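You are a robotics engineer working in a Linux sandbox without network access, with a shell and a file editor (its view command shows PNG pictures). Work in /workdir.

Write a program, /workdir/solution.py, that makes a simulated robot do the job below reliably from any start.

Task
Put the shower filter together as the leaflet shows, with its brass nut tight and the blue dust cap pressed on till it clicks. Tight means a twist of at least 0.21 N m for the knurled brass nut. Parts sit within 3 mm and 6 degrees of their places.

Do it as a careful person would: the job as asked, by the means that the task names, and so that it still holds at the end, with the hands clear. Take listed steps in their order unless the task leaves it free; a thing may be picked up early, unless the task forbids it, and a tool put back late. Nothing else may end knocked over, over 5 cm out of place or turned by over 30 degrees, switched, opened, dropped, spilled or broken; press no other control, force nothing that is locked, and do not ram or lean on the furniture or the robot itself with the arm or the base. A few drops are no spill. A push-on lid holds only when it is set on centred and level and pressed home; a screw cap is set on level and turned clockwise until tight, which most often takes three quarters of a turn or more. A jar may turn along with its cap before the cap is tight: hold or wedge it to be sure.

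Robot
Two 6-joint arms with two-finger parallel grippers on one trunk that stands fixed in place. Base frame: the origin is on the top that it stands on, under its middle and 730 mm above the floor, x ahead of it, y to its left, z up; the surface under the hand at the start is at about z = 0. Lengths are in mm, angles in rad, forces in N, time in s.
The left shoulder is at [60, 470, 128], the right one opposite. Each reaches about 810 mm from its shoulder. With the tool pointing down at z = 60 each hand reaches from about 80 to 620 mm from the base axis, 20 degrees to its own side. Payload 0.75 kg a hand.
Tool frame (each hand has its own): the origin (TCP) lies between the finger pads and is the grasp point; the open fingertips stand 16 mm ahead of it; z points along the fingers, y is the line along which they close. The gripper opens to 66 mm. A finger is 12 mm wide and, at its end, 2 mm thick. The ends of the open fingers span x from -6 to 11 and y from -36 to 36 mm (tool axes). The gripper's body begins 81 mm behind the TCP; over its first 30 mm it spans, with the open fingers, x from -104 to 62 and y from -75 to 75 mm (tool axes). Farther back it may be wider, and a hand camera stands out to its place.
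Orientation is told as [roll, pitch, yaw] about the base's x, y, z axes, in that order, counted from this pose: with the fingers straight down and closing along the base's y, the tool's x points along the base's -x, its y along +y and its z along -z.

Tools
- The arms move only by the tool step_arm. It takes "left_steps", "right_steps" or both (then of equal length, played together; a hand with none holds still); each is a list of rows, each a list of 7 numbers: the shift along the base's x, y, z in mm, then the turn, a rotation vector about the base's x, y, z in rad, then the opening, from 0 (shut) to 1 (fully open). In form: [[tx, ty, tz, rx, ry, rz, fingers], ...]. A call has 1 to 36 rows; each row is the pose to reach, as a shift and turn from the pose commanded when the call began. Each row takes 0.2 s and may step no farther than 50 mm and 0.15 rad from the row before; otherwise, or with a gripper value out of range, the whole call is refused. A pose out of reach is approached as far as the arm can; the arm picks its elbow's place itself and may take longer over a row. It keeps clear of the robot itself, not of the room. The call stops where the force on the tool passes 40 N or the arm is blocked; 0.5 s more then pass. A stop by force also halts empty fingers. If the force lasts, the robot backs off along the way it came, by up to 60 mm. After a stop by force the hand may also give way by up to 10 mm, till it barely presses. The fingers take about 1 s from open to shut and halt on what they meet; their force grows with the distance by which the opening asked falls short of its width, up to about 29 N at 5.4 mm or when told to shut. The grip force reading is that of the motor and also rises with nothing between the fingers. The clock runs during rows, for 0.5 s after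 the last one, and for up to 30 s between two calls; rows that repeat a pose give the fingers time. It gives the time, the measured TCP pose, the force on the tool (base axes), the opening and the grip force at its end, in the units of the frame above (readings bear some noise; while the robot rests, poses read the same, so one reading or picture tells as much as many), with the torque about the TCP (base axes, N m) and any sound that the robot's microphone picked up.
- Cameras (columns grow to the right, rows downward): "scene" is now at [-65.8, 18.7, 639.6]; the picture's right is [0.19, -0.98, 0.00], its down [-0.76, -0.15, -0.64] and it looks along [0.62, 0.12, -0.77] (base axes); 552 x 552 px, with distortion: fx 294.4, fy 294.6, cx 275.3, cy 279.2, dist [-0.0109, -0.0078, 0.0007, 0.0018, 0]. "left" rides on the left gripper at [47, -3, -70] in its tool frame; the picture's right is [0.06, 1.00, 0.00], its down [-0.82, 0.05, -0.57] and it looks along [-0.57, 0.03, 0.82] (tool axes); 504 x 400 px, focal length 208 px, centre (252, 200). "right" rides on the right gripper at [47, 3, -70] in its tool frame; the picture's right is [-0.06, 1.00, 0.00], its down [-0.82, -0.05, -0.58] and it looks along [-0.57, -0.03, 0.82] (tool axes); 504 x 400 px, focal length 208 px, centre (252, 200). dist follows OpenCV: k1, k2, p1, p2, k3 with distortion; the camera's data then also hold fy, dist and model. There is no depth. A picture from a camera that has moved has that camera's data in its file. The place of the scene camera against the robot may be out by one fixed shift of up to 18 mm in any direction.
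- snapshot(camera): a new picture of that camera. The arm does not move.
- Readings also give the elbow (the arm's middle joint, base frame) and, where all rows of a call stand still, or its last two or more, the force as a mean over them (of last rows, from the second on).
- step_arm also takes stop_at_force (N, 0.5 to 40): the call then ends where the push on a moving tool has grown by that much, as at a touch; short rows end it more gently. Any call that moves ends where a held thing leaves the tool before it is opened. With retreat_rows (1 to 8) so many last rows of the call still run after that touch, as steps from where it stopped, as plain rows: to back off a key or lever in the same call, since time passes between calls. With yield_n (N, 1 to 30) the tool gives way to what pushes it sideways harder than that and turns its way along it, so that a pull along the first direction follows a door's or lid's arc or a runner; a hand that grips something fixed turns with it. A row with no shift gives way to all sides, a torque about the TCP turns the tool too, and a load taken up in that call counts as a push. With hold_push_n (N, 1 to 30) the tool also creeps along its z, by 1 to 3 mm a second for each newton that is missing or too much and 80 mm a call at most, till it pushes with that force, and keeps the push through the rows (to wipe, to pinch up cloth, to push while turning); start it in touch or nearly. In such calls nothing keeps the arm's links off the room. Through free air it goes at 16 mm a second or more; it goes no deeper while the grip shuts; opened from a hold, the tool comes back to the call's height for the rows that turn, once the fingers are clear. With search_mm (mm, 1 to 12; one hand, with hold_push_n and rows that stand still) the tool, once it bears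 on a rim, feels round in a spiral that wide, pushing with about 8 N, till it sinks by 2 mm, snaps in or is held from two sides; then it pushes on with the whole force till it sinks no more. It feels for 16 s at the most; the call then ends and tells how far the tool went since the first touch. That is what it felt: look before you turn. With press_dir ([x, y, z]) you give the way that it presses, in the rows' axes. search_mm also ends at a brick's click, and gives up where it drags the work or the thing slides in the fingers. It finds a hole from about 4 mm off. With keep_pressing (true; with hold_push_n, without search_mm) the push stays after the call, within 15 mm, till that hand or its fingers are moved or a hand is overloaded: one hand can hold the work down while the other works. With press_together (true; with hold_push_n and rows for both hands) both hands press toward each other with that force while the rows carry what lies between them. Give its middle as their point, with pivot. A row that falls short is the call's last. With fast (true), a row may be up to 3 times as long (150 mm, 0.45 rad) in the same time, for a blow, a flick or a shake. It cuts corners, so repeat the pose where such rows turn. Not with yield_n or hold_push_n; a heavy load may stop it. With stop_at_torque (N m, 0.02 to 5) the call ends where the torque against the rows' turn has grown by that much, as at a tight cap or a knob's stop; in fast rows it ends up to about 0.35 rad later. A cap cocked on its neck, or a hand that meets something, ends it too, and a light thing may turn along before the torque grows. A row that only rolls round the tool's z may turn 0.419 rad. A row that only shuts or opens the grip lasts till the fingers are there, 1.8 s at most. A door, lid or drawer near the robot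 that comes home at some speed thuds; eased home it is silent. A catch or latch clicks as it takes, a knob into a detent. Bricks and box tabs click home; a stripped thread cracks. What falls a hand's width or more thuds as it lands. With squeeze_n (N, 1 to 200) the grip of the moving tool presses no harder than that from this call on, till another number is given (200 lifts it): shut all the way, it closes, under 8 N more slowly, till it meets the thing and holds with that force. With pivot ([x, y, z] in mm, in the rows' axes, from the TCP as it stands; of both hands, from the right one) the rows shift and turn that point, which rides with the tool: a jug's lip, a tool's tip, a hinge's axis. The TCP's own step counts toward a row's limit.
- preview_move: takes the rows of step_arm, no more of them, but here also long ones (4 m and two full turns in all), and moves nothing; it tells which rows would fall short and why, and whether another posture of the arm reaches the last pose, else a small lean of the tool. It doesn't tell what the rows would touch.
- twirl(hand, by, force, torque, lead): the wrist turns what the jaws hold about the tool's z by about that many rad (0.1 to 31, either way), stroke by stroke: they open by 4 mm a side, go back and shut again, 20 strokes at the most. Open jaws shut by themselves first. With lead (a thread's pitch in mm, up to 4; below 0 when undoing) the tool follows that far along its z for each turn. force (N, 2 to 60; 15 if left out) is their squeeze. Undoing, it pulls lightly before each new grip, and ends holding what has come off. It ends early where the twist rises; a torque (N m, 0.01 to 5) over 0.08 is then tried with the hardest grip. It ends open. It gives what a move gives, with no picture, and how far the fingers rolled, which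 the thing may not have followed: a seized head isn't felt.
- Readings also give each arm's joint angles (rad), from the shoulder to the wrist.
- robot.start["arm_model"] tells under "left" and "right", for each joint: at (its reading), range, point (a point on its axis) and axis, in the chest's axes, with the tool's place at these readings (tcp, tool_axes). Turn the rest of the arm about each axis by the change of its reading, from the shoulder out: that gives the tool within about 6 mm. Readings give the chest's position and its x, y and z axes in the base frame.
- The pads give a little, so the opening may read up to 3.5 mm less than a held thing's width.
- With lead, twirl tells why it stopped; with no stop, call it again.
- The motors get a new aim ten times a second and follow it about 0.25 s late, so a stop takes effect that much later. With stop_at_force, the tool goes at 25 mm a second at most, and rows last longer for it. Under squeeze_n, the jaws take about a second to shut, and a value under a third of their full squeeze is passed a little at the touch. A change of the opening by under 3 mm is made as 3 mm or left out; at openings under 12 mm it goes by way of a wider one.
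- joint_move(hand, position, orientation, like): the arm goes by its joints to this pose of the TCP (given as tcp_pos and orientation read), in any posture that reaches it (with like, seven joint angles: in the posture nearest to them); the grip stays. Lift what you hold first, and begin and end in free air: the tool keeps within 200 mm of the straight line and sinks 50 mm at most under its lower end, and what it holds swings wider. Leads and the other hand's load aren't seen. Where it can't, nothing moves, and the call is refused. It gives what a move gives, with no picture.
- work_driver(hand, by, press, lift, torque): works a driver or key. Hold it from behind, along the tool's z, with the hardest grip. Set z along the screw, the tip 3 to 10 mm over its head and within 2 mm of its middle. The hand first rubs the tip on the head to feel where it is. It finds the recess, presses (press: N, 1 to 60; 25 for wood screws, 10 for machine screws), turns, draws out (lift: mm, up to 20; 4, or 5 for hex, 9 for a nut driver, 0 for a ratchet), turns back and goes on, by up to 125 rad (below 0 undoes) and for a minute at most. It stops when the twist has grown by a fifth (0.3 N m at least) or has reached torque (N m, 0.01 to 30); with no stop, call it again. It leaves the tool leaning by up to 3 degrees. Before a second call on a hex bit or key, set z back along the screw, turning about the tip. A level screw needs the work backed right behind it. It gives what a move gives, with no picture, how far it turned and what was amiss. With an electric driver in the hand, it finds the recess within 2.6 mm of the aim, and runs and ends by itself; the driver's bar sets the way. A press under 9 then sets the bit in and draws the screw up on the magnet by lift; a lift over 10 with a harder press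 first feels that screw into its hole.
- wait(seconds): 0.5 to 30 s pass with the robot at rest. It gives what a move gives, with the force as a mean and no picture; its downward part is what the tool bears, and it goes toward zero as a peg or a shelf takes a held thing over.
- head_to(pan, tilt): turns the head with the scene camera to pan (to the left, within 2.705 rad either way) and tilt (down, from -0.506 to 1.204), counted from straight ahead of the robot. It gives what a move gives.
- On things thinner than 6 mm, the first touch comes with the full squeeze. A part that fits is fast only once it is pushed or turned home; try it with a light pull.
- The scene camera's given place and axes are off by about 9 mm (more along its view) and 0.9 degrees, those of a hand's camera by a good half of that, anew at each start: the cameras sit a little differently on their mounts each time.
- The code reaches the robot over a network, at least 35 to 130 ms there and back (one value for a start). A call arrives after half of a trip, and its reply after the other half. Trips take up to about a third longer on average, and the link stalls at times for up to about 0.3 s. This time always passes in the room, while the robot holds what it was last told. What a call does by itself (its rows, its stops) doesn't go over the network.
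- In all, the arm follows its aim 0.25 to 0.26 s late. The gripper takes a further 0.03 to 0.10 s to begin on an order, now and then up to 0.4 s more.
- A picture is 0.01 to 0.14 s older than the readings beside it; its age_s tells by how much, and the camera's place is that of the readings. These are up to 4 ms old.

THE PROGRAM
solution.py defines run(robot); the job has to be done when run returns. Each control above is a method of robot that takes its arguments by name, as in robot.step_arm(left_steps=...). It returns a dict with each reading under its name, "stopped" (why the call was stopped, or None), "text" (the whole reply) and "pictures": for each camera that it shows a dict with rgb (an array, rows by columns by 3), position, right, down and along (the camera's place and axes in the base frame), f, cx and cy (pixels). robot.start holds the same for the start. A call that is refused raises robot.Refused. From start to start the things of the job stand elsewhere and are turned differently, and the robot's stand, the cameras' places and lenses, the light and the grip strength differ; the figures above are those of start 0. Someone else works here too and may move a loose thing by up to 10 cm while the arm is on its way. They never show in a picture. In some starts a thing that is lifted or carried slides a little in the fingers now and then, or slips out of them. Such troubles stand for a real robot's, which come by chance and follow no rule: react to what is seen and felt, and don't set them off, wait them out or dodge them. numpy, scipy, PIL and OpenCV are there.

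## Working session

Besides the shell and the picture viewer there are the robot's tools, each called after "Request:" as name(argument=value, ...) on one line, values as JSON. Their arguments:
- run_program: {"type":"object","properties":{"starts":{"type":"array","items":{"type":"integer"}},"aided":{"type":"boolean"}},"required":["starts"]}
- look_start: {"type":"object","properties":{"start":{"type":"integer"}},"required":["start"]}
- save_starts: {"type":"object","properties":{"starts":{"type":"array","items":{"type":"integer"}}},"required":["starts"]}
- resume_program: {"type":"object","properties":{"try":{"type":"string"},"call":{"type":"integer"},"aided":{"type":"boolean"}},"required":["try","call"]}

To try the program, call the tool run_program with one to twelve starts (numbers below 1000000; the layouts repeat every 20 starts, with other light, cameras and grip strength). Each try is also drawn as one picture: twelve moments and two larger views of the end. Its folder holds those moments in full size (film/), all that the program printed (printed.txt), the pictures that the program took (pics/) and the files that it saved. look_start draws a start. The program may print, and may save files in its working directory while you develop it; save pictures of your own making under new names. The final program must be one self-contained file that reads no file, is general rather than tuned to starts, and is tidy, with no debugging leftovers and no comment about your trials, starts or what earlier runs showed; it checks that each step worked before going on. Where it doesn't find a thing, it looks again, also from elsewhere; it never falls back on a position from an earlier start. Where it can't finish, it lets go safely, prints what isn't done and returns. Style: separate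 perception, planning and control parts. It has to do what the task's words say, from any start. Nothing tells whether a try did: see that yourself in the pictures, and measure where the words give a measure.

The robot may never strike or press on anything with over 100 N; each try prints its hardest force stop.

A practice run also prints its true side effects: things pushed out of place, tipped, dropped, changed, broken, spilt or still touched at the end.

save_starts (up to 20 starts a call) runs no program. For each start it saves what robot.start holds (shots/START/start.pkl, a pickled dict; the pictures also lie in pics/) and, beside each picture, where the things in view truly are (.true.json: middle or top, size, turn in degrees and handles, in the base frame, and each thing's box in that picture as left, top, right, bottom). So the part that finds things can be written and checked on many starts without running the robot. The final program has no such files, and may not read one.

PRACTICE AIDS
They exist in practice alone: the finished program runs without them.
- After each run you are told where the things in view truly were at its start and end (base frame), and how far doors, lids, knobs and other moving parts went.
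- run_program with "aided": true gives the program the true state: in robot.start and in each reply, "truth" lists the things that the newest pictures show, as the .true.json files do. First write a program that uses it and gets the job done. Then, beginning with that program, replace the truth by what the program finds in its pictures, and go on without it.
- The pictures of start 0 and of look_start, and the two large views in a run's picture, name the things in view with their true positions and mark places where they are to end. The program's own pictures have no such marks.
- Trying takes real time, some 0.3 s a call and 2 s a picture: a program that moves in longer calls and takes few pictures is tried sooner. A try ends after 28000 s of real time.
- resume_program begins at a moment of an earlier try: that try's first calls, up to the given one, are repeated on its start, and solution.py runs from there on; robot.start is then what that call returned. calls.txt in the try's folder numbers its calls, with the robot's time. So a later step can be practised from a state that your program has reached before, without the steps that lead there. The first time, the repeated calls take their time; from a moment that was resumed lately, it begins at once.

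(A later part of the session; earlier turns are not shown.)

View /tmp/sheet0.png

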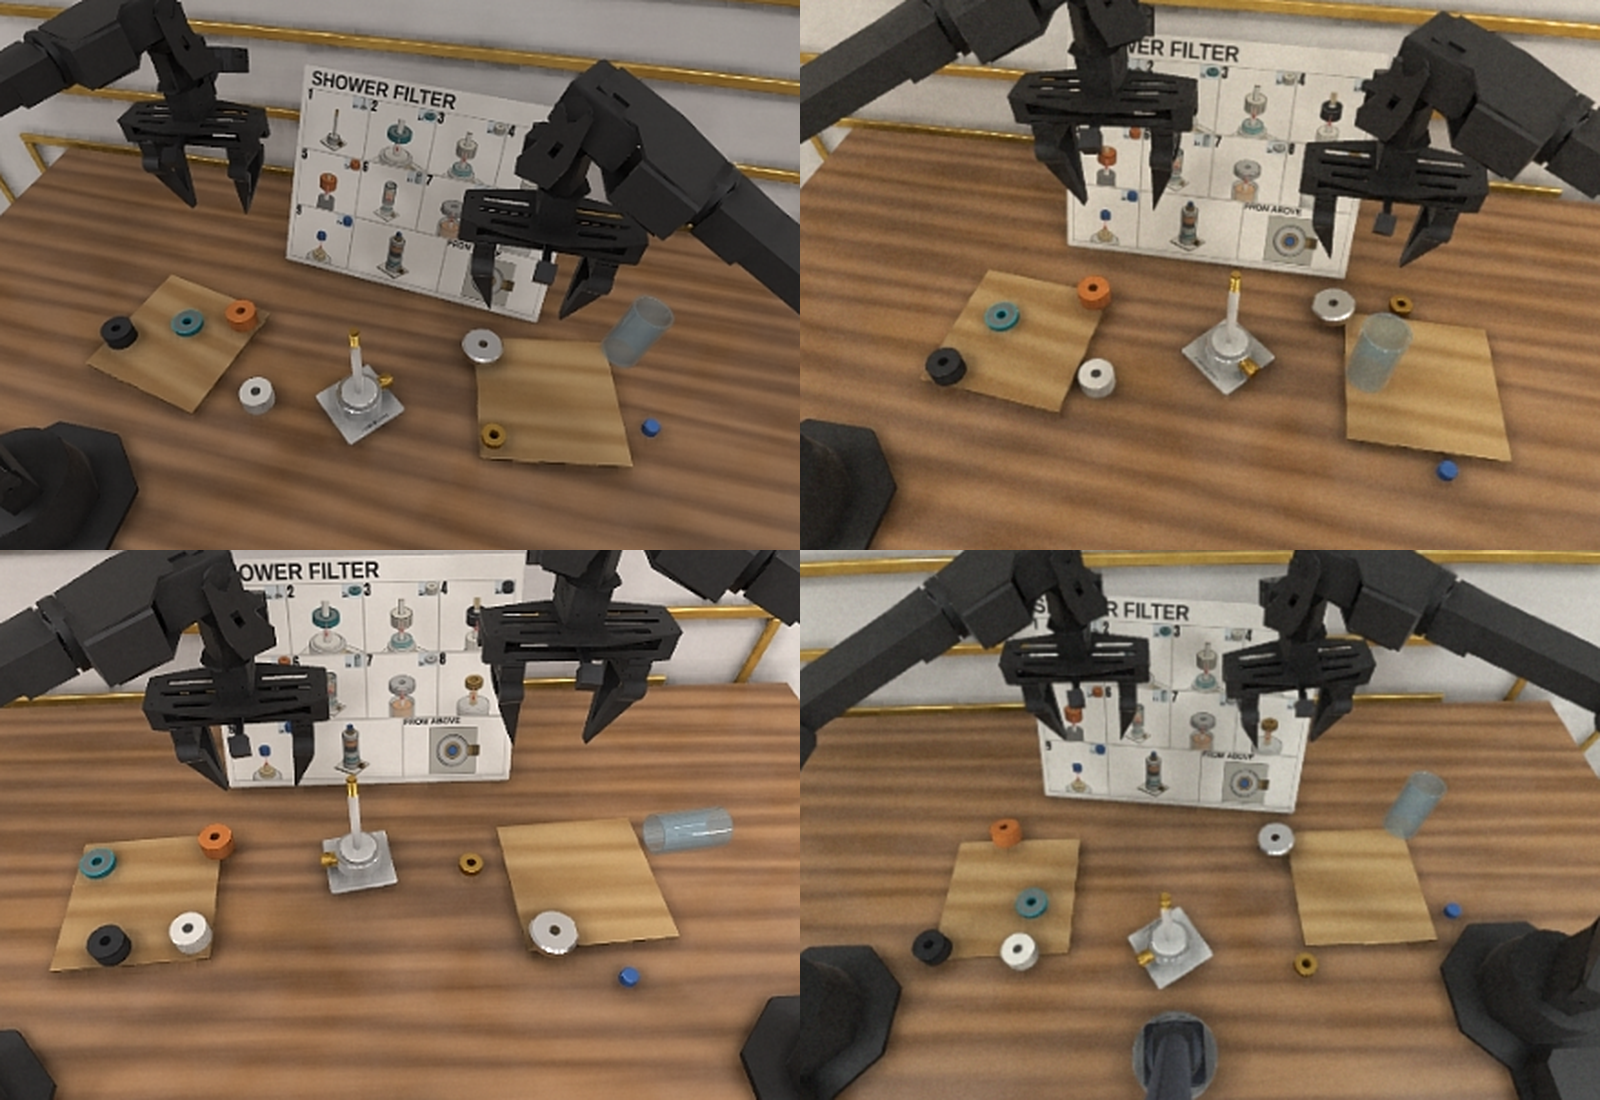

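View /tmp/sheet1.png

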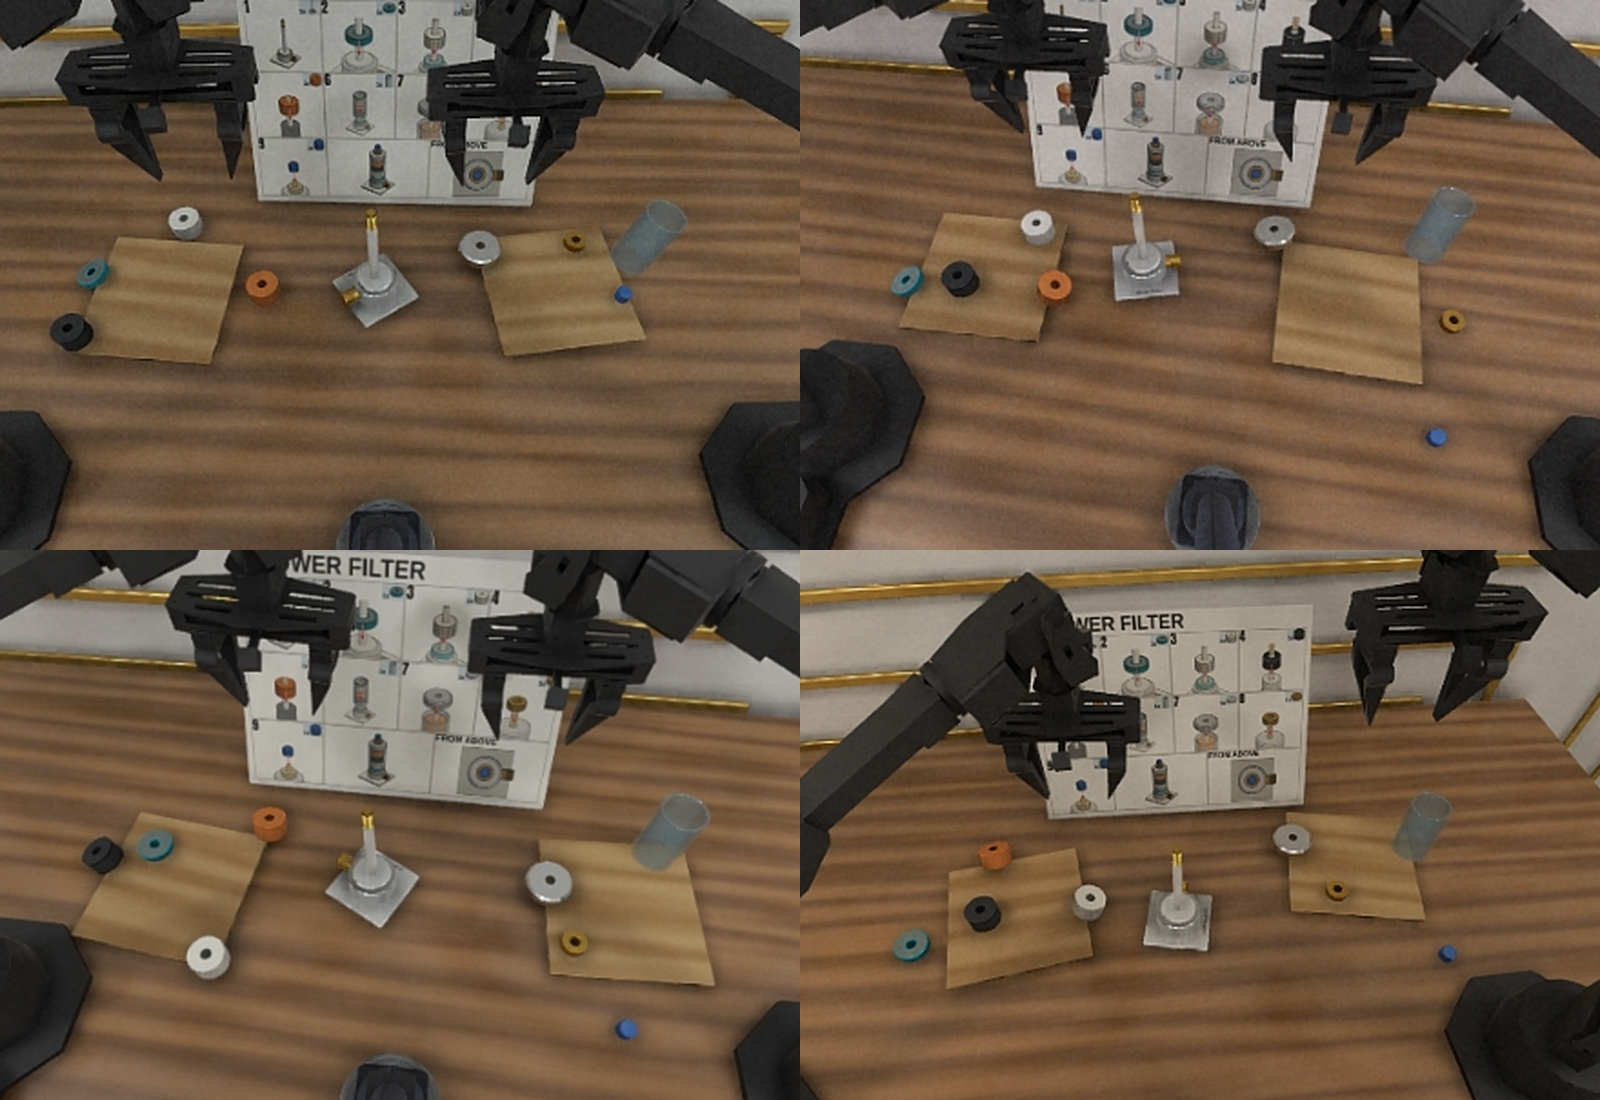

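View /tmp/sheet4.png

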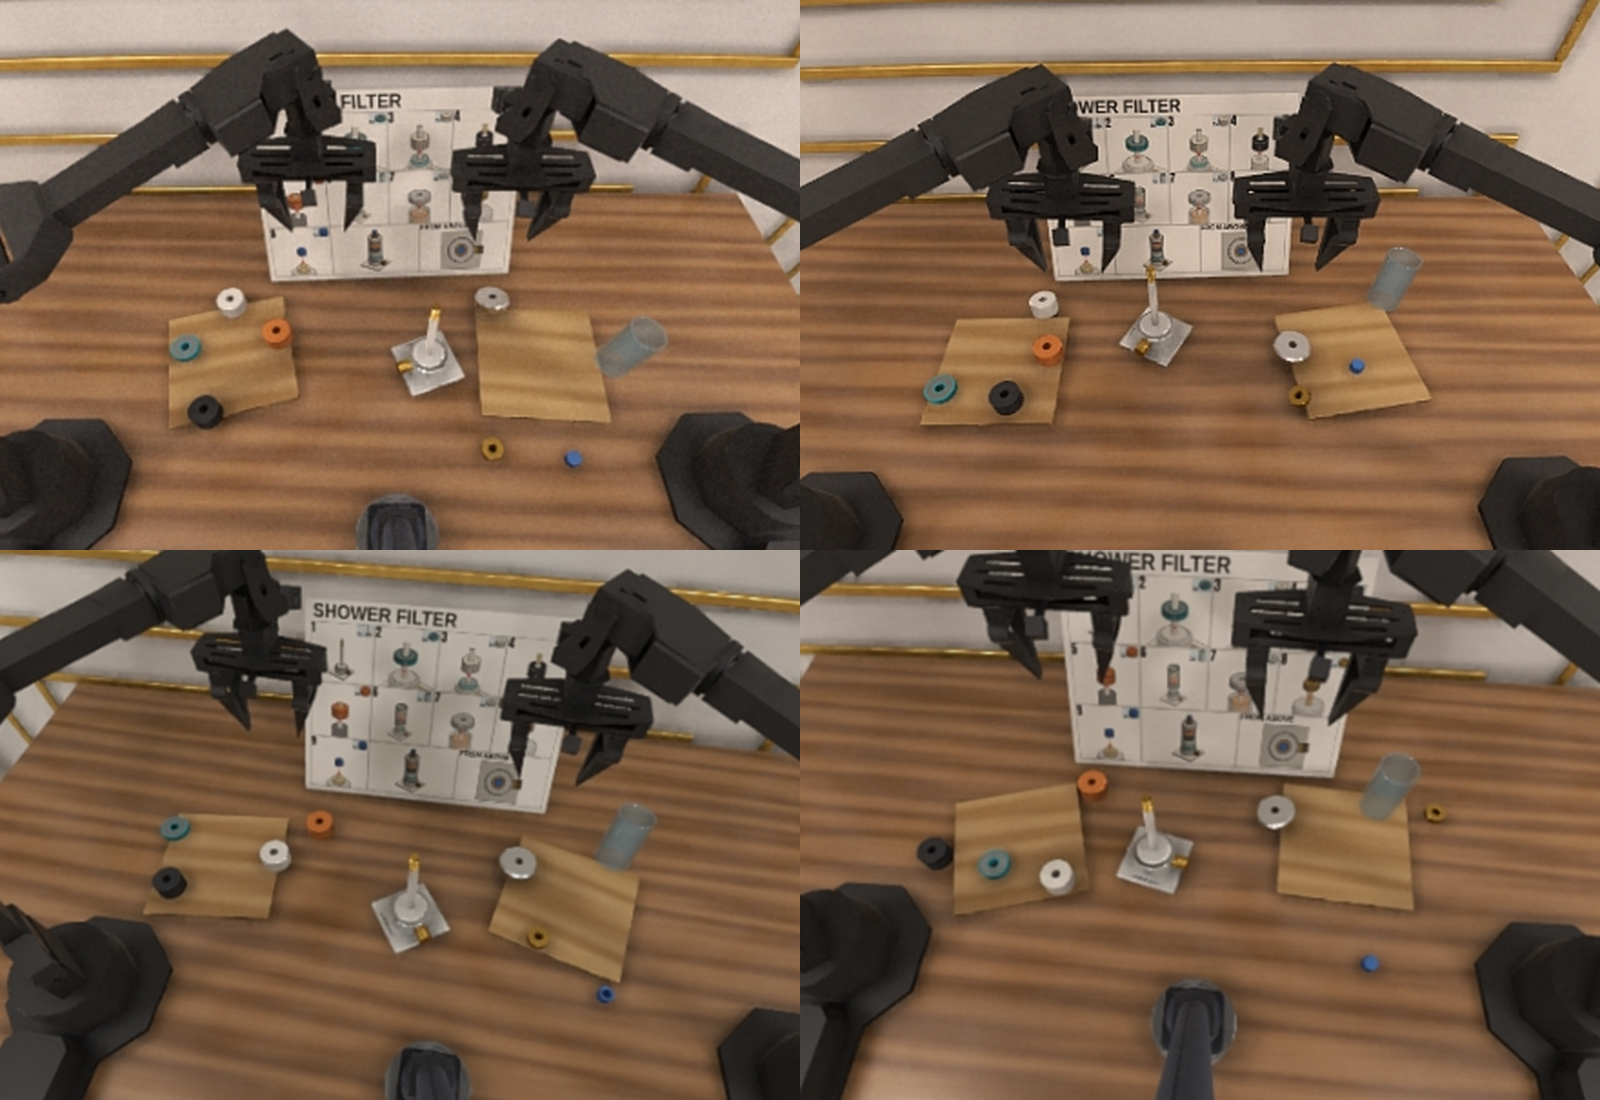

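```bash
mkdir -p /workdir/dev && cd /workdir && cat > solution.py <<'E'
import numpy as np, pickle, time
from scipy.spatial.transform import Rotation as Rot
R0=np.diag([-1.,1,-1])
def pose(r,h):
    return np.array(r[h+'_tcp_pos']), Rot.from_euler('xyz',r[h+'_orientation']).as_matrix()@R0
LOG=[]
def run(robot):
    print([a for a in dir(robot) if not a.startswith('_')])
    st={'r':robot.start}
    cmd={h:pose(robot.start,h) for h in('left','right')}
    def go(h,p,R,g=1,show=False):
        p0,Rc=cmd[h]; d=np.array(p,float)-p0; w=Rot.from_matrix(R@Rc.T).as_rotvec()
        n=int(max(np.linalg.norm(d)/30,np.linalg.norm(w)/0.12))+1
        rows=[[*(d*(i+1)/n),*(w*(i+1)/n),g] for i in range(n)]
        rows+=[rows[-1]]*2
        r=robot.step_arm(**{h+'_steps':[[float(x) for x in q] for q in rows]})
        cmd[h]=(np.array(p,float),R)
        pm,Rm=pose(r,h)
        print(h,'cmd',np.round(p,1),'err',np.round(pm-p,1),np.round(np.degrees(Rot.from_matrix(Rm@R.T).as_rotvec()),2),r['stopped'],list(r['pictures']),r[h+'_force'],r['time'])
        if show: print(r['text']); print(list(r))
        st['r']=r
        return r
    def snap(c,show=False):
        r=robot.snapshot(camera=c)
        if show: print(r['text'],list(r))
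        LOG.append(r)
    def ori(yaw=0,pitch=0): return Rot.from_euler('yz',[pitch,yaw],degrees=True).as_matrix()@R0
    go('right',[250,-250,260],ori(),show=True)
    go('left',[250,350,260],ori())
    snap('scene',True)
    go('left',[400,200,260],ori(0,-25)); snap('left',True)
    go('left',[470,200,230],ori(0,-25)); snap('left')
    go('left',[470,60,230],ori(0,-25)); snap('left')
    go('left',[450,200,150],ori(0,-25)); snap('left')
    go('left',[450,60,150],ori(0,-25)); snap('left')
    go('left',[450,200,260],ori(0,0))
    go('left',[277,132,260],ori(0,0)); snap('left')
    go('left',[277,132,190],ori(0,0)); snap('left')
    go('left',[277,132,150],ori(0,0)); snap('left')
    go('left',[277,132,260],ori(0,0))
    for p in ([346,417],[252,271],[304,503],[372,339]):
        go('left',[*p,150],ori()); snap('left')
        go('left',[*p,50],ori()); snap('left')
        go('left',[*p,150],ori())
    for p,z in (([391,-18],50),([259,-46],45),([318,-247],40),([438,-222],130)):
        go('right',[*p,170],ori()); snap('right')
        go('right',[*p,z],ori()); snap('right')
        go('right',[*p,170],ori())
    go('right',[250,-250,260],ori(),0); snap('right'); snap('scene')
    pickle.dump(LOG,open('log.pkl','wb'))
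E
```

```text
(no output)
```

Request:
run_program(starts=[0], aided=true)

```text
start 0: the program ran to its end; ended at 76 s after 64 calls; force stops 0; side effects: none; picture: runs/002_start0/film.png
truly, at the start (base frame, mm): filter base middle [277.0, 132.0, 83.0], turned -42.0 degrees; sieve disc middle [346.0, 417.0, 13.0], turned -20.0 degrees; white felt cartridge middle [252.0, 271.0, 12.0], turned 4.0 degrees; black carbon cartridge middle [304.0, 503.0, 20.0], turned 168.0 degrees; orange mineral cartridge middle [372.0, 339.0, 20.0], turned 165.0 degrees; clear filter sleeve middle [438.0, -222.0, 51.0], turned 45.0 degrees; chrome filter top middle [391.0, -18.0, 18.0], turned -18.0 degrees; knurled brass nut middle [259.0, -46.0, 14.0], turned -64.0 degrees; blue dust cap middle [318.0, -247.0, 8.0], turned -60.0 degrees; housing board middle [338.0, -113.0, 4.0], turned -81.0 degrees; cartridge board middle [324.0, 420.0, 4.0], turned -103.0 degrees; shower filter leaflet middle [586.0, 103.0, 133.0], turned -97.0 degrees
truly, at the end (base frame, mm): filter base middle [277.0, 132.0, 83.0], turned -42.0 degrees; sieve disc middle [346.0, 417.0, 13.0], turned -20.0 degrees; white felt cartridge middle [252.0, 271.0, 12.0], turned 4.0 degrees; black carbon cartridge middle [304.0, 503.0, 20.0], turned 168.0 degrees; orange mineral cartridge middle [372.0, 339.0, 20.0], turned 165.0 degrees; clear filter sleeve middle [438.0, -222.0, 51.0], turned 45.0 degrees; chrome filter top middle [391.0, -18.0, 18.0], turned -18.0 degrees; knurled brass nut middle [259.0, -46.0, 14.0], turned -64.0 degrees; blue dust cap middle [318.0, -247.0, 8.0], turned -60.0 degrees; cartridge board middle [324.0, 420.0, 4.0], turned -103.0 degrees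; housing board middle [338.0, -113.0, 4.0], turned -81.0 degrees; shower filter leaflet middle [586.0, 103.0, 133.0], turned -97.0 degrees
8, -4.7, 3.7] 22.8
left cmd [277 132 260] err [ 0.2 -1.8 -9. ] [ 1.09  0.29 -0.12] None [] [-1.8, 2.4, -6.0] 24.7
left cmd [346 417 150] err [-0.5  1.9  2.2] [-0.17  0.17  0.11] None [] [5.3, -3.3, 3.7] 27.9
left cmd [346 417  50] err [0.  1.1 8.8] [-0.4  -0.63  0.11] None [] [1.0, 0.8, 4.3] 29.7
left cmd [346 417 150] err [-2.3  0.1 -4.5] [-0.17  1.32  0.  ] None [] [0.8, -0.1, -6.4] 31.5
left cmd [252 271 150] err [-2.9  2.6  3.2] [ 0.   -0.23  0.  ] None [] [-5.1, 6.6, -1.6] 33.7
left cmd [252 271  50] err [-1.4  1.3  7. ] [-0.4  -0.69  0.11] None [] [1.0, -0.6, 5.7] 35.5
left cmd [252 271 150] err [-2.2  1.5 -6.1] [0.92 0.63 0.11] None [] [0.1, -1.8, -7.3] 37.4
left cmd [304 503 150] err [-3.9 -1.5  2.4] [-0.52  0.11  0.12] None [] [-6.6, -2.3, -1.6] 40.0
left cmd [304 503  50] err [-1.3 -0.7  7.6] [-0.4  -0.69  0.28] None [] [0.6, 0.5, 5.2] 41.8
left cmd [304 503 150] err [-3.4 -0.5 -4.1] [-0.8   1.09  0.01] None [] [1.9, -0.5, -6.4] 43.6
left cmd [372 339 150] err [-4.2  1.2  2.6] [-0.4  -0.29  0.06] None [] [-7.5, 4.0, -3.0] 45.8
left cmd [372 339  50] err [-0.6  0.5  6.5] [-0.4  -0.57  0.34] None [] [0.7, -0.7, 5.3] 47.6
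left cmd [372 339 150] err [-2.8  0.6 -6.8] [0.29 1.38 0.11] None [] [1.3, -0.1, -7.0] 49.5
right cmd [391 -18 170] err [-2.8 -5.   5.4] [ 0.52 -0.17  0.17] None [] [-5.5, -8.2, -1.6] 52.1
right cmd [391 -18  50] err [-5.  -6.8 -9.2] [-0.52  0.63  0.29] None [] [9.1, 14.6, 1.1] 54.2
right cmd [391 -18 170] err [-2.8 -5.9  1.7] [ 0.4  -0.11  0.23] None [] [-9.3, -13.7, -4.9] 56.2
right cmd [259 -46 170] err [-1.6 -5.  -8.5] [-1.2   0.51  0.18] None [] [6.4, 13.6, 3.4] 58.2
right cmd [259 -46  45] err [-3.1 -4.7 10. ] [ 0.69 -0.4   0.29] None [] [0.8, 1.7, 3.6] 60.2
right cmd [259 -46 170] err [ -2.1  -5.  -12.2] [-1.38  0.51  0.12] None [] [0.2, 0.4, -6.1] 62.3
right cmd [ 318 -247  170] err [-3.1 -2.2  1.4] [-0.17  0.57  0.12] None [] [8.4, 7.6, 2.6] 64.7
right cmd [ 318 -247   40] err [-2.4 -5.1 10.7] [ 0.92 -0.63  0.23] None [] [0.4, 1.1, 4.1] 66.7
right cmd [ 318 -247  170] err [-3.3 -4.4 -0.6] [-0.4   0.92  0.29] None [] [0.6, 1.0, -6.9] 68.7
right cmd [ 438 -222  170] err [-3.4 -5.7  5.9] [ 0.63 -0.23  0.12] None [] [-11.8, -6.2, -5.1] 70.7
right cmd [ 438 -222  130] err [-3.5 -5.6 10.1] [ 0.8  -0.4   0.12] None [] [0.5, 0.6, 4.6] 72.2
right cmd [ 438 -222  170] err [-3.4 -6.1 -1.7] [0.11 0.57 0.11] None [] [-5.7, -2.5, -5.3] 73.6
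right cmd [ 250 -250  260] err [ 0.9 -2.5  1.9] [ 0.29  0.29 -0.  ] None [] [5.4, 4.9, 1.7] 76.2
```

```bash
cd /workdir/runs/002_start0; ls . pics; head -c 5000 printed.txt; head -5 calls.txt
```

```text
.:
calls.txt
film
film.png
log.pkl
pics
printed.txt
solution.py

pics:
000_left.json
000_left.png
000_right.json
000_right.png
000_scene.json
000_scene.png
003_scene.json
003_scene.png
005_left.json
005_left.png
007_left.json
007_left.png
010_left.json
010_left.png
012_left.json
012_left.png
014_left.json
014_left.png
018_left.json
018_left.png
020_left.json
020_left.png
023_left.json
023_left.png
027_left.json
027_left.png
029_left.json
029_left.png
033_left.json
033_left.png
035_left.json
035_left.png
039_left.json
039_left.png
041_left.json
041_left.png
045_left.json
045_left.png
047_left.json
047_left.png
051_right.json
051_right.png
053_right.json
053_right.png
057_right.json
057_right.png
059_right.json
059_right.png
063_right.json
063_right.png
065_right.json
065_right.png
069_right.json
069_right.png
071_right.json
071_right.png
075_right.json
075_right.png
076_scene.json
076_scene.png
['Refused', 'start']
right cmd [ 250 -250  260] err [0.6 0.5 1.7] [-0.4   0.17 -0.29] None [] [6.0, 7.8, 5.8] 2.6
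time: 2.6
left_tcp_pos: [367.1, 317.0, 253.3]
left_orientation: [0.009, 0.005, 0.0]
left_force: [0.1, 0.5, 0.0]
left_mean force: [-0.12, 0.77, -0.47]
left_torque: [-0.03, 0.06, -0.03]
left_finger_gap: 66.0
left_grasp_force: 0.1
left_joint angles: [0.466, -0.045, 0.0, 1.541, -0.005, 1.656, 0.463]
left_elbow: [101.0, 449.0, 429.9]
right_tcp_pos: [250.6, -249.5, 261.7]
right_orientation: [-0.007, 0.003, -0.005]
right_force: [6.0, 7.8, 5.8]
right_mean force: [5.72, 6.89, 5.16]
right_torque: [-0.28, 0.14, -0.04]
right_finger_gap: 66.0
right_grasp_force: 0.0
right_joint angles: [0.859, -0.215, 0.0, 1.693, 0.0, 1.67, 0.862]
right_elbow: [56.0, -474.0, 434.1]
right joints allow a turn about the tool's z of: [2.094, -3.84]
chest position: [-0.2, 0.1, 128.1]
chest axes: [[1.0, 0.0, 0.0], [0.0, 1.0, 0.0], [0.0, 0.0, 1.0]]
head pan, tilt: [0.195, 0.883]
['stopped', 'text', 'time', 'left_tcp_pos', 'left_orientation', 'left_force', 'left_mean force', 'left_torque', 'left_finger_gap', 'left_grasp_force', 'left_joint angles', 'left_elbow', 'right_tcp_pos', 'right_orientation', 'right_force', 'right_mean force', 'right_torque', 'right_finger_gap', 'right_grasp_force', 'right_joint angles', 'right_elbow', "right joints allow a turn about the tool's z of", 'chest position', 'chest axes', 'head pan, tilt', 'truth', 'pictures']
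left cmd [250 350 260] err [ 3.4 -0.5  0.5] [0.29 0.   0.11] None [] [8.1, -4.3, 3.3] 4.5
taken ['stopped', 'text', 'taken', 'truth', 'pictures']
left cmd [400 200 260] err [-1.7  1.6  0.6] [ 0.36  0.19 -0.06] None [] [-4.9, 5.2, -2.3] 7.2
taken ['stopped', 'text', 'taken', 'truth', 'pictures']
left cmd [470 200 230] err [-2.1  0.5 -1.3] [0.47 0.19 0.1 ] None [] [-8.6, 6.1, -3.0] 8.8
left cmd [470  60 230] err [ 0.  -0.1 -2. ] [ 0.36  0.02 -0.12] None [] [-12.0, 17.0, -8.8] 10.8
left cmd [450 200 150] err [ -2.7  -1.7 -15.5] [ 1.1   1.1  -0.07] None [] [9.5, -9.9, 0.0] 13.1
left cmd [450  60 150] err [-1.7  1.3 -1.3] [ 0.26 -0.1  -0.28] None [] [-9.0, 14.0, -4.3] 15.1
left cmd [450 200 260] err [  1.3  -2.9 -15. ] [1.09 1.32 0.22] None [] [-1.6, 1.4, -5.3] 17.4
left cmd [277 132 260] err [  3.5  -1.8 -10.4] [ 1.49  0.63 -0.01] None [] [7.7, -11.5, 5.5] 19.8
left cmd [277 132 190] err [ 2.  -0.5 -8.8] [ 1.32  0.4  -0.  ] None [] [6.6, -9.6, 2.9] 21.4
left cmd [277 132 150] err [ 0.2  0.3 -1. ] [ 0.52 -0.11  0.  ] None [] [3.8, -4.7, 3.7] 22.8
left cmd [277 132 260] err [ 0.2 -1.8 -9. ] [ 1.09  0.29 -0.12] None [] [-1.8, 2.4, -6.0] 24.7
left cmd [346 417 150] err [-0.5  1.9  2.2] [-0.17  0.17  0.11] None [] [5.3, -3.3, 3.7] 27.9
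left cmd [346 417  50] err [0.  1.1 8.8] [-0.4  -0.63  0.11] None [] [1.0, 0.8, 4.3] 29.7
left cmd [346 417 150] err [-2.3  0.1 -4.5] [-0.17  1.32  0.  ] None [] [0.8, -0.1, -6.4] 31.5
left cmd [252 271 150] err [-2.9  2.6  3.2] [ 0.   -0.23  0.  ] None [] [-5.1, 6.6, -1.6] 33.7
left cmd [252 271  50] err [-1.4  1.3  7. ] [-0.4  -0.69  0.11] None [] [1.0, -0.6, 5.7] 35.5
left cmd [252 271 150] err [-2.2  1.5 -6.1] [0.92 0.63 0.11] None [] [0.1, -1.8, -7.3] 37.4
left cmd [304 503 150] err [-3.9 -1.5  2.4] [-0.52  0.11  0.12] None [] [-6.6, -2.3, -1.6] 40.0
left cmd [304 503  50] err [-1.3 -0.7  7.6] [-0.4  -0.69  0.28] None [] [0.6, 0.5, 5.2] 41.8
left cmd [304 503 150] err [-3.4 -0.5 -4.1] [-0.8   1.09  0.01] None [] [1.9, -0.5, -6.4] 43.6
left cmd [372 339 150] err [-4.2  1.2  2.6] [-0.4  -0.29  0.06] None [] [-7.5, 4.0, -3.0] 45.8
left cmd [372 339  50] err [-0.6  0.5  6.5] [-0.4  -0.57  0.34] None [] [0.7, -0.7, 5.3] 47.6
left cmd [372 339 150] err [-2.8  0.6 -6.8] [0.29 1.38 0.11] None [] [1.3, -0.1, -7.0] 49.5
right cmd [391 -18 170] err [-2.8 -5.   5.4] [ 0.52 -0.17  0.17] None [] [-5.5, -8.2, -1.6] 52.1
right cmd [391 -18  50] err [-5.  -6.8 -9.2] [-0.52  0.63  0.29] None [] [9.1, 14.6, 1.1] 54.2
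right cmd [391 -18 170] err [-2.8 -5.9  1.7] [ 0.4  -0.11  0.23] None [] [-9.3, -13.7, -4.9] 56.2
right cmd [259 -46 170] err [-1.6 -5.  -8.5] [-1.2   0.51  0.18] None [] [6.4, 13.6, 3.4] 58.2
right cmd [259 -46  45] err [-3.1 -4.7 10. ] [ 0.69 -0.4   0.29] None [] [0.8, 1.7, 3.6] 60.2
right cmd [259 -46 170] err [ -2.1  -5.  -12.2] [-1.38  0.51  0.12] None [] [0.2, 0.4, -6.1] 62.3
right cmd [ 318 -247  170] err [-3.1 -2.2  1.4] [-0.17  0.57  0.12] None [] [8.4, 7.6, 2.6] 64.7
right cmd [ 318 -247   40] err [-2.4 -5.1 10.7] [ 0.92 -0.63  0.23] None [] [0.4, 1.1, 4.1] 66.7
right cmd [ 318 -247  170] err [-3.3 -4.4 -0.6] [-0.4   0.92  0.29] None [] [0.6, 1.0, -6.9] 68.7
right cmd [ 438 -222  170] err [-3.4 -5.7  5.9] [ 0.63 -0.23  0.12] None [] [-11.8, -6.2, -5.1] 70.7
right cmd [ 438 -222  130] err [-3.5 -5.6 10.1] [ 0.8  -0.4   0.12] None [] [0.5, 0.6, 4.6] 72.2
right cmd [ 438 -222  170] err [-3.4 -6.1 -1.7] [0.11 0.57 0.11] None [] [-5.7, -2.5, -5.3] 73.6
right cmd [ 250 -250  260] err [ 0.9 -2.5  1.9] [ 0.29  0.29 -0.  ] None [] [5.4, 4.9, 1.7] 76.2
1 2.6 s step_arm
2 4.5 s step_arm
3 4.6 s snapshot
4 7.2 s step_arm
5 7.2 s snapshot
```

```bash
cd /workdir; cat > dev/sheet.py <<'E'
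import sys, glob
from PIL import Image, ImageDraw
def sheet(files,out,cols=3,scale=1.0,rot=False,crop=None):
    ims=[Image.open(f).convert('RGB') for f in files]
    if crop: ims=[i.crop(crop) for i in ims]
    if rot: ims=[i.rotate(180) for i in ims]
    ims=[i.resize((int(i.width*scale),int(i.height*scale)),Image.LANCZOS) for i in ims]
    w=max(i.width for i in ims);h=max(i.height for i in ims)
    rows=(len(ims)+cols-1)//cols
    W=Image.new('RGB',(w*min(cols,len(ims)),h*rows))
    for k,i in enumerate(ims):
        ImageDraw.Draw(i).text((3,3),files[k].split('/')[-1],fill=(255,255,0))
        W.paste(i,((k%cols)*w,(k//cols)*h))
    W.save(out)
if __name__=='__main__':
    import argparse
    a=argparse.ArgumentParser();a.add_argument('files',nargs='+');a.add_argument('-o',default='/tmp/s.png');a.add_argument('-c',type=int,default=3);a.add_argument('-s',type=float,default=1);a.add_argument('-r',action='store_true');a.add_argument('-k',type=int,nargs=4)
    a=a.parse_args(); sheet(a.files,a.o,a.c,a.s,a.r,a.k)
E
P=runs/002_start0/pics; python3 dev/sheet.py $P/007_left.png $P/010_left.png $P/012_left.png $P/014_left.png -c 2 -s 1.6 -r -o /tmp/a.png;  python3 dev/sheet.py $P/0{18,20,23,29,35,41,47}_left.png $P/0{53,59,65,71,75}_right.png -c 3 -o /tmp/b.png
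```

```text
(no output)
```

View /tmp/a.png

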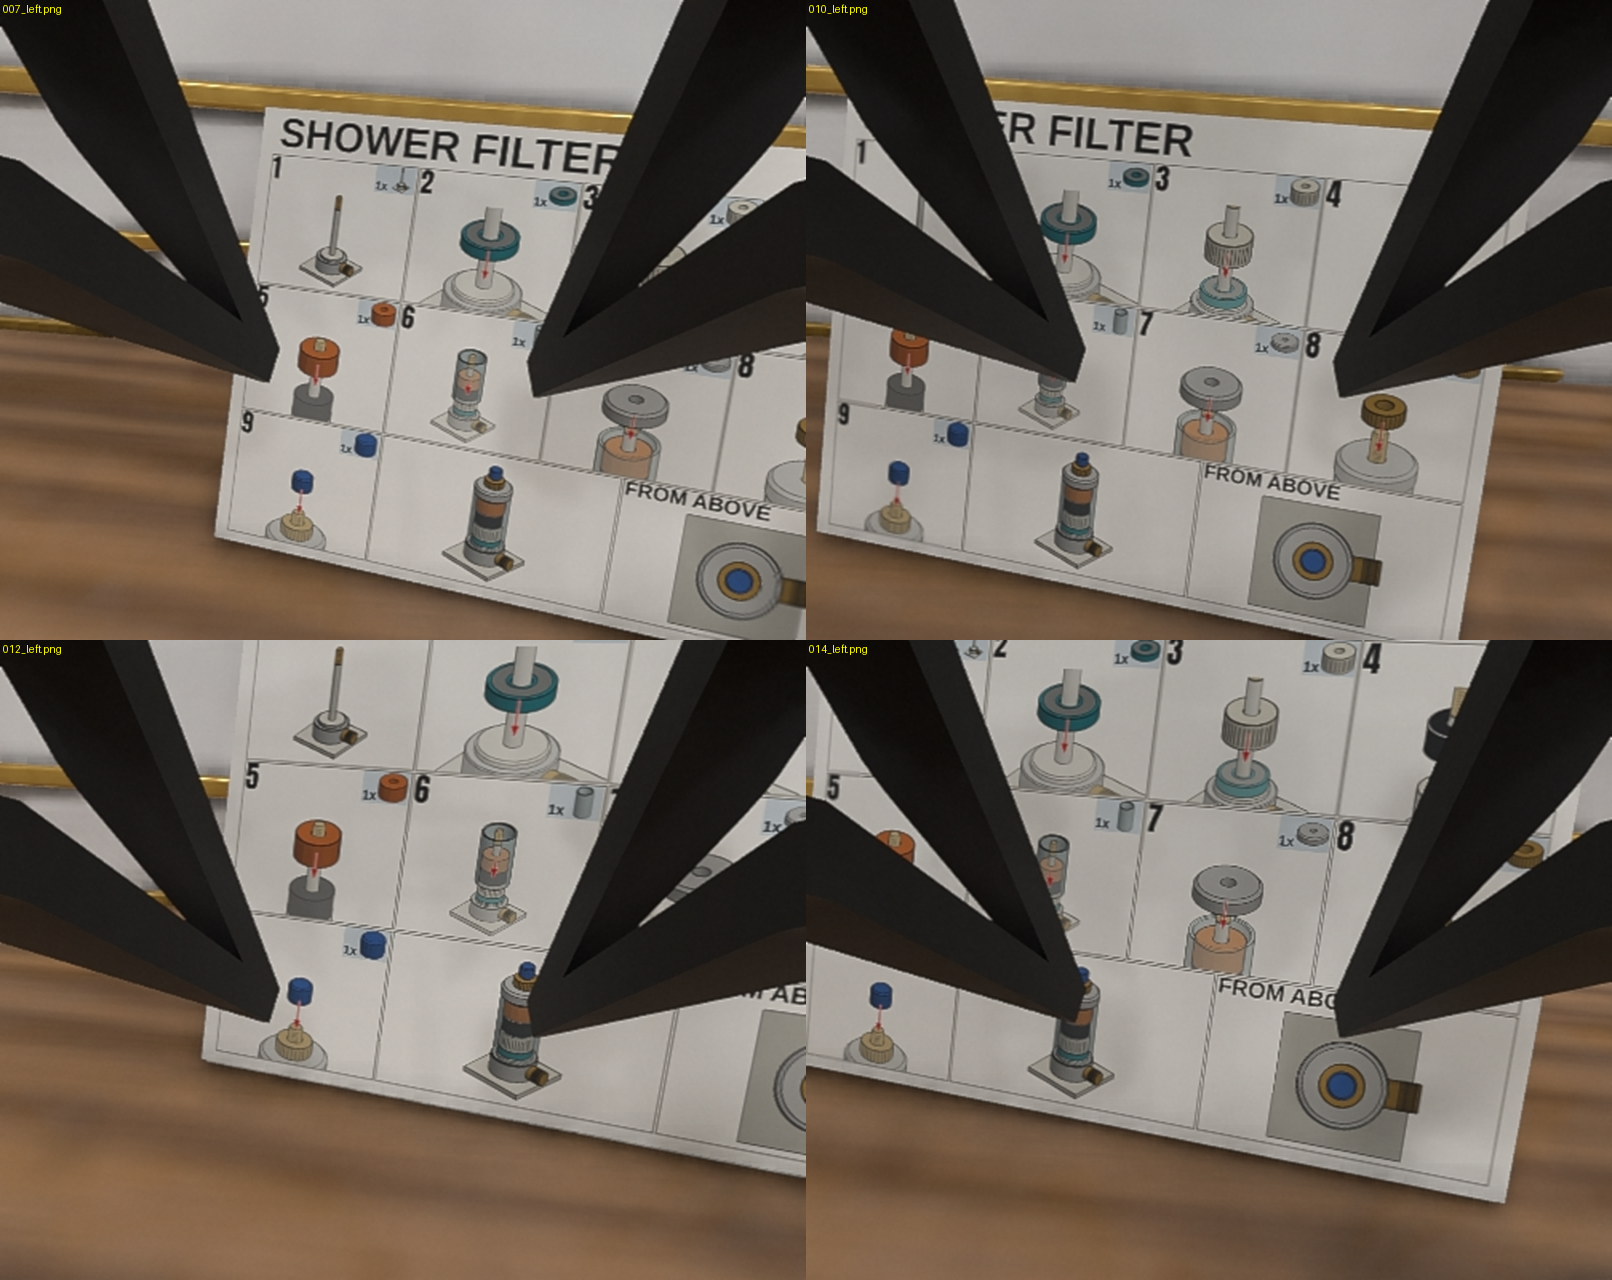

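View /tmp/b.png

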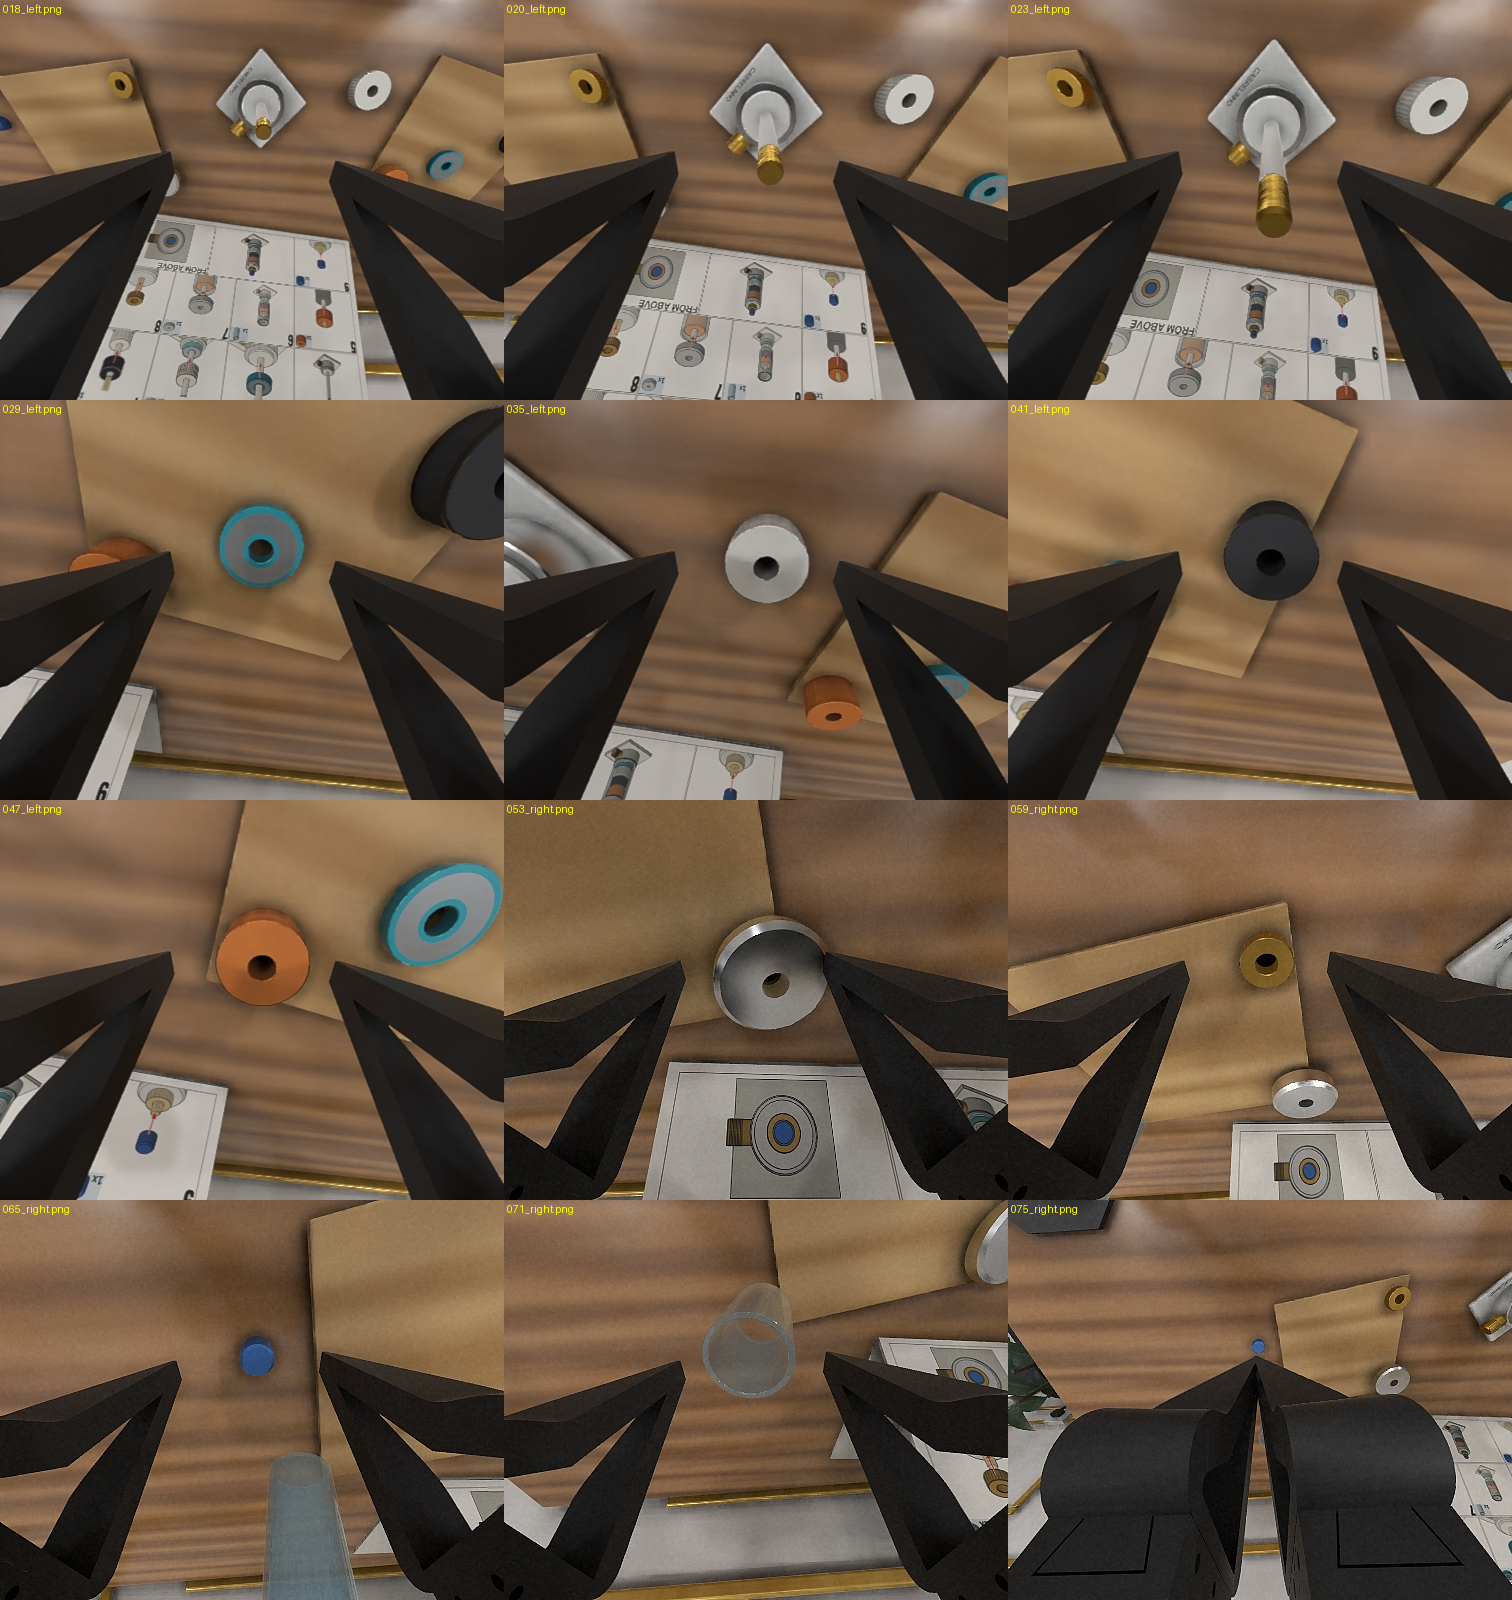

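```bash
cd /workdir
P=runs/002_start0/pics; python3 dev/sheet.py $P/0{23,29,35,41,47}_left.png $P/0{53,59,65,71}_right.png -c 3 -o /tmp/b.png -s 3 -k 170 70 350 250; python3 - <<'E'
import json,pickle
for i in range(6):
    t=json.load(open(f'/workdir/shots/{i}/pics/000_left.json')); s=pickle.load(open(f'/workdir/shots/{i}/start.pkl','rb'))
    import numpy as np
    from scipy.spatial.transform import Rotation as Rot
    for h in('left','right'):
        p=s['pictures'][h]; R=Rot.from_euler('xyz',s[h+'_orientation']).as_matrix()@np.diag([-1,1,-1])
        print(i,h,np.round(R.T@(p['position']-s[h+'_tcp_pos']),2),np.round(R.T@p['right'],4),np.round(R.T@p['along'],4))
E
python3 dev/sheet.py shots/{0,1,2,3,4,5}/pics/000_{left,right}.png -c 4 -s 0.8 -o /tmp/a.png
```

```text
0 left [ 46.69  -2.85 -69.79] [5.950e-02 9.982e-01 2.000e-04] [-0.5739  0.034   0.8181]
0 right [ 47.29   2.5  -70.31] [-0.0589  0.9982  0.0013] [-0.5746 -0.035   0.8177]
1 left [ 47.69  -3.1  -69.9 ] [ 0.0602  0.9982 -0.0013] [-0.5728  0.0355  0.8189]
1 right [ 47.32   3.14 -70.51] [-0.0595  0.9982 -0.0012] [-0.5728 -0.0331  0.819 ]
2 left [ 47.03  -2.8  -70.01] [ 0.0601  0.9982 -0.001 ] [-0.5742  0.0353  0.818 ]
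2 right [ 47.35   2.79 -70.5 ] [-6.090e-02  9.981e-01  3.000e-04] [-0.5729 -0.0353  0.8188]
3 left [ 48.12  -3.1  -69.8 ] [ 0.0614  0.9981 -0.0028] [-0.5739  0.0376  0.8181]
3 right [ 47.33   2.72 -70.51] [-0.0596  0.9982 -0.0023] [-0.5729 -0.0323  0.819 ]
4 left [ 47.55  -2.73 -70.  ] [ 0.0611  0.9981 -0.    ] [-0.5723  0.035   0.8193]
4 right [ 47.19   3.19 -70.51] [-0.0598  0.9982 -0.    ] [-0.5725 -0.0342  0.8193]
5 left [ 46.83  -3.27 -69.91] [5.870e-02 9.983e-01 7.000e-04] [-0.5741  0.0331  0.8182]
5 right [ 47.74   2.8  -70.5 ] [-0.06    0.9983  0.0016] [-0.5743 -0.0358  0.818 ]
```

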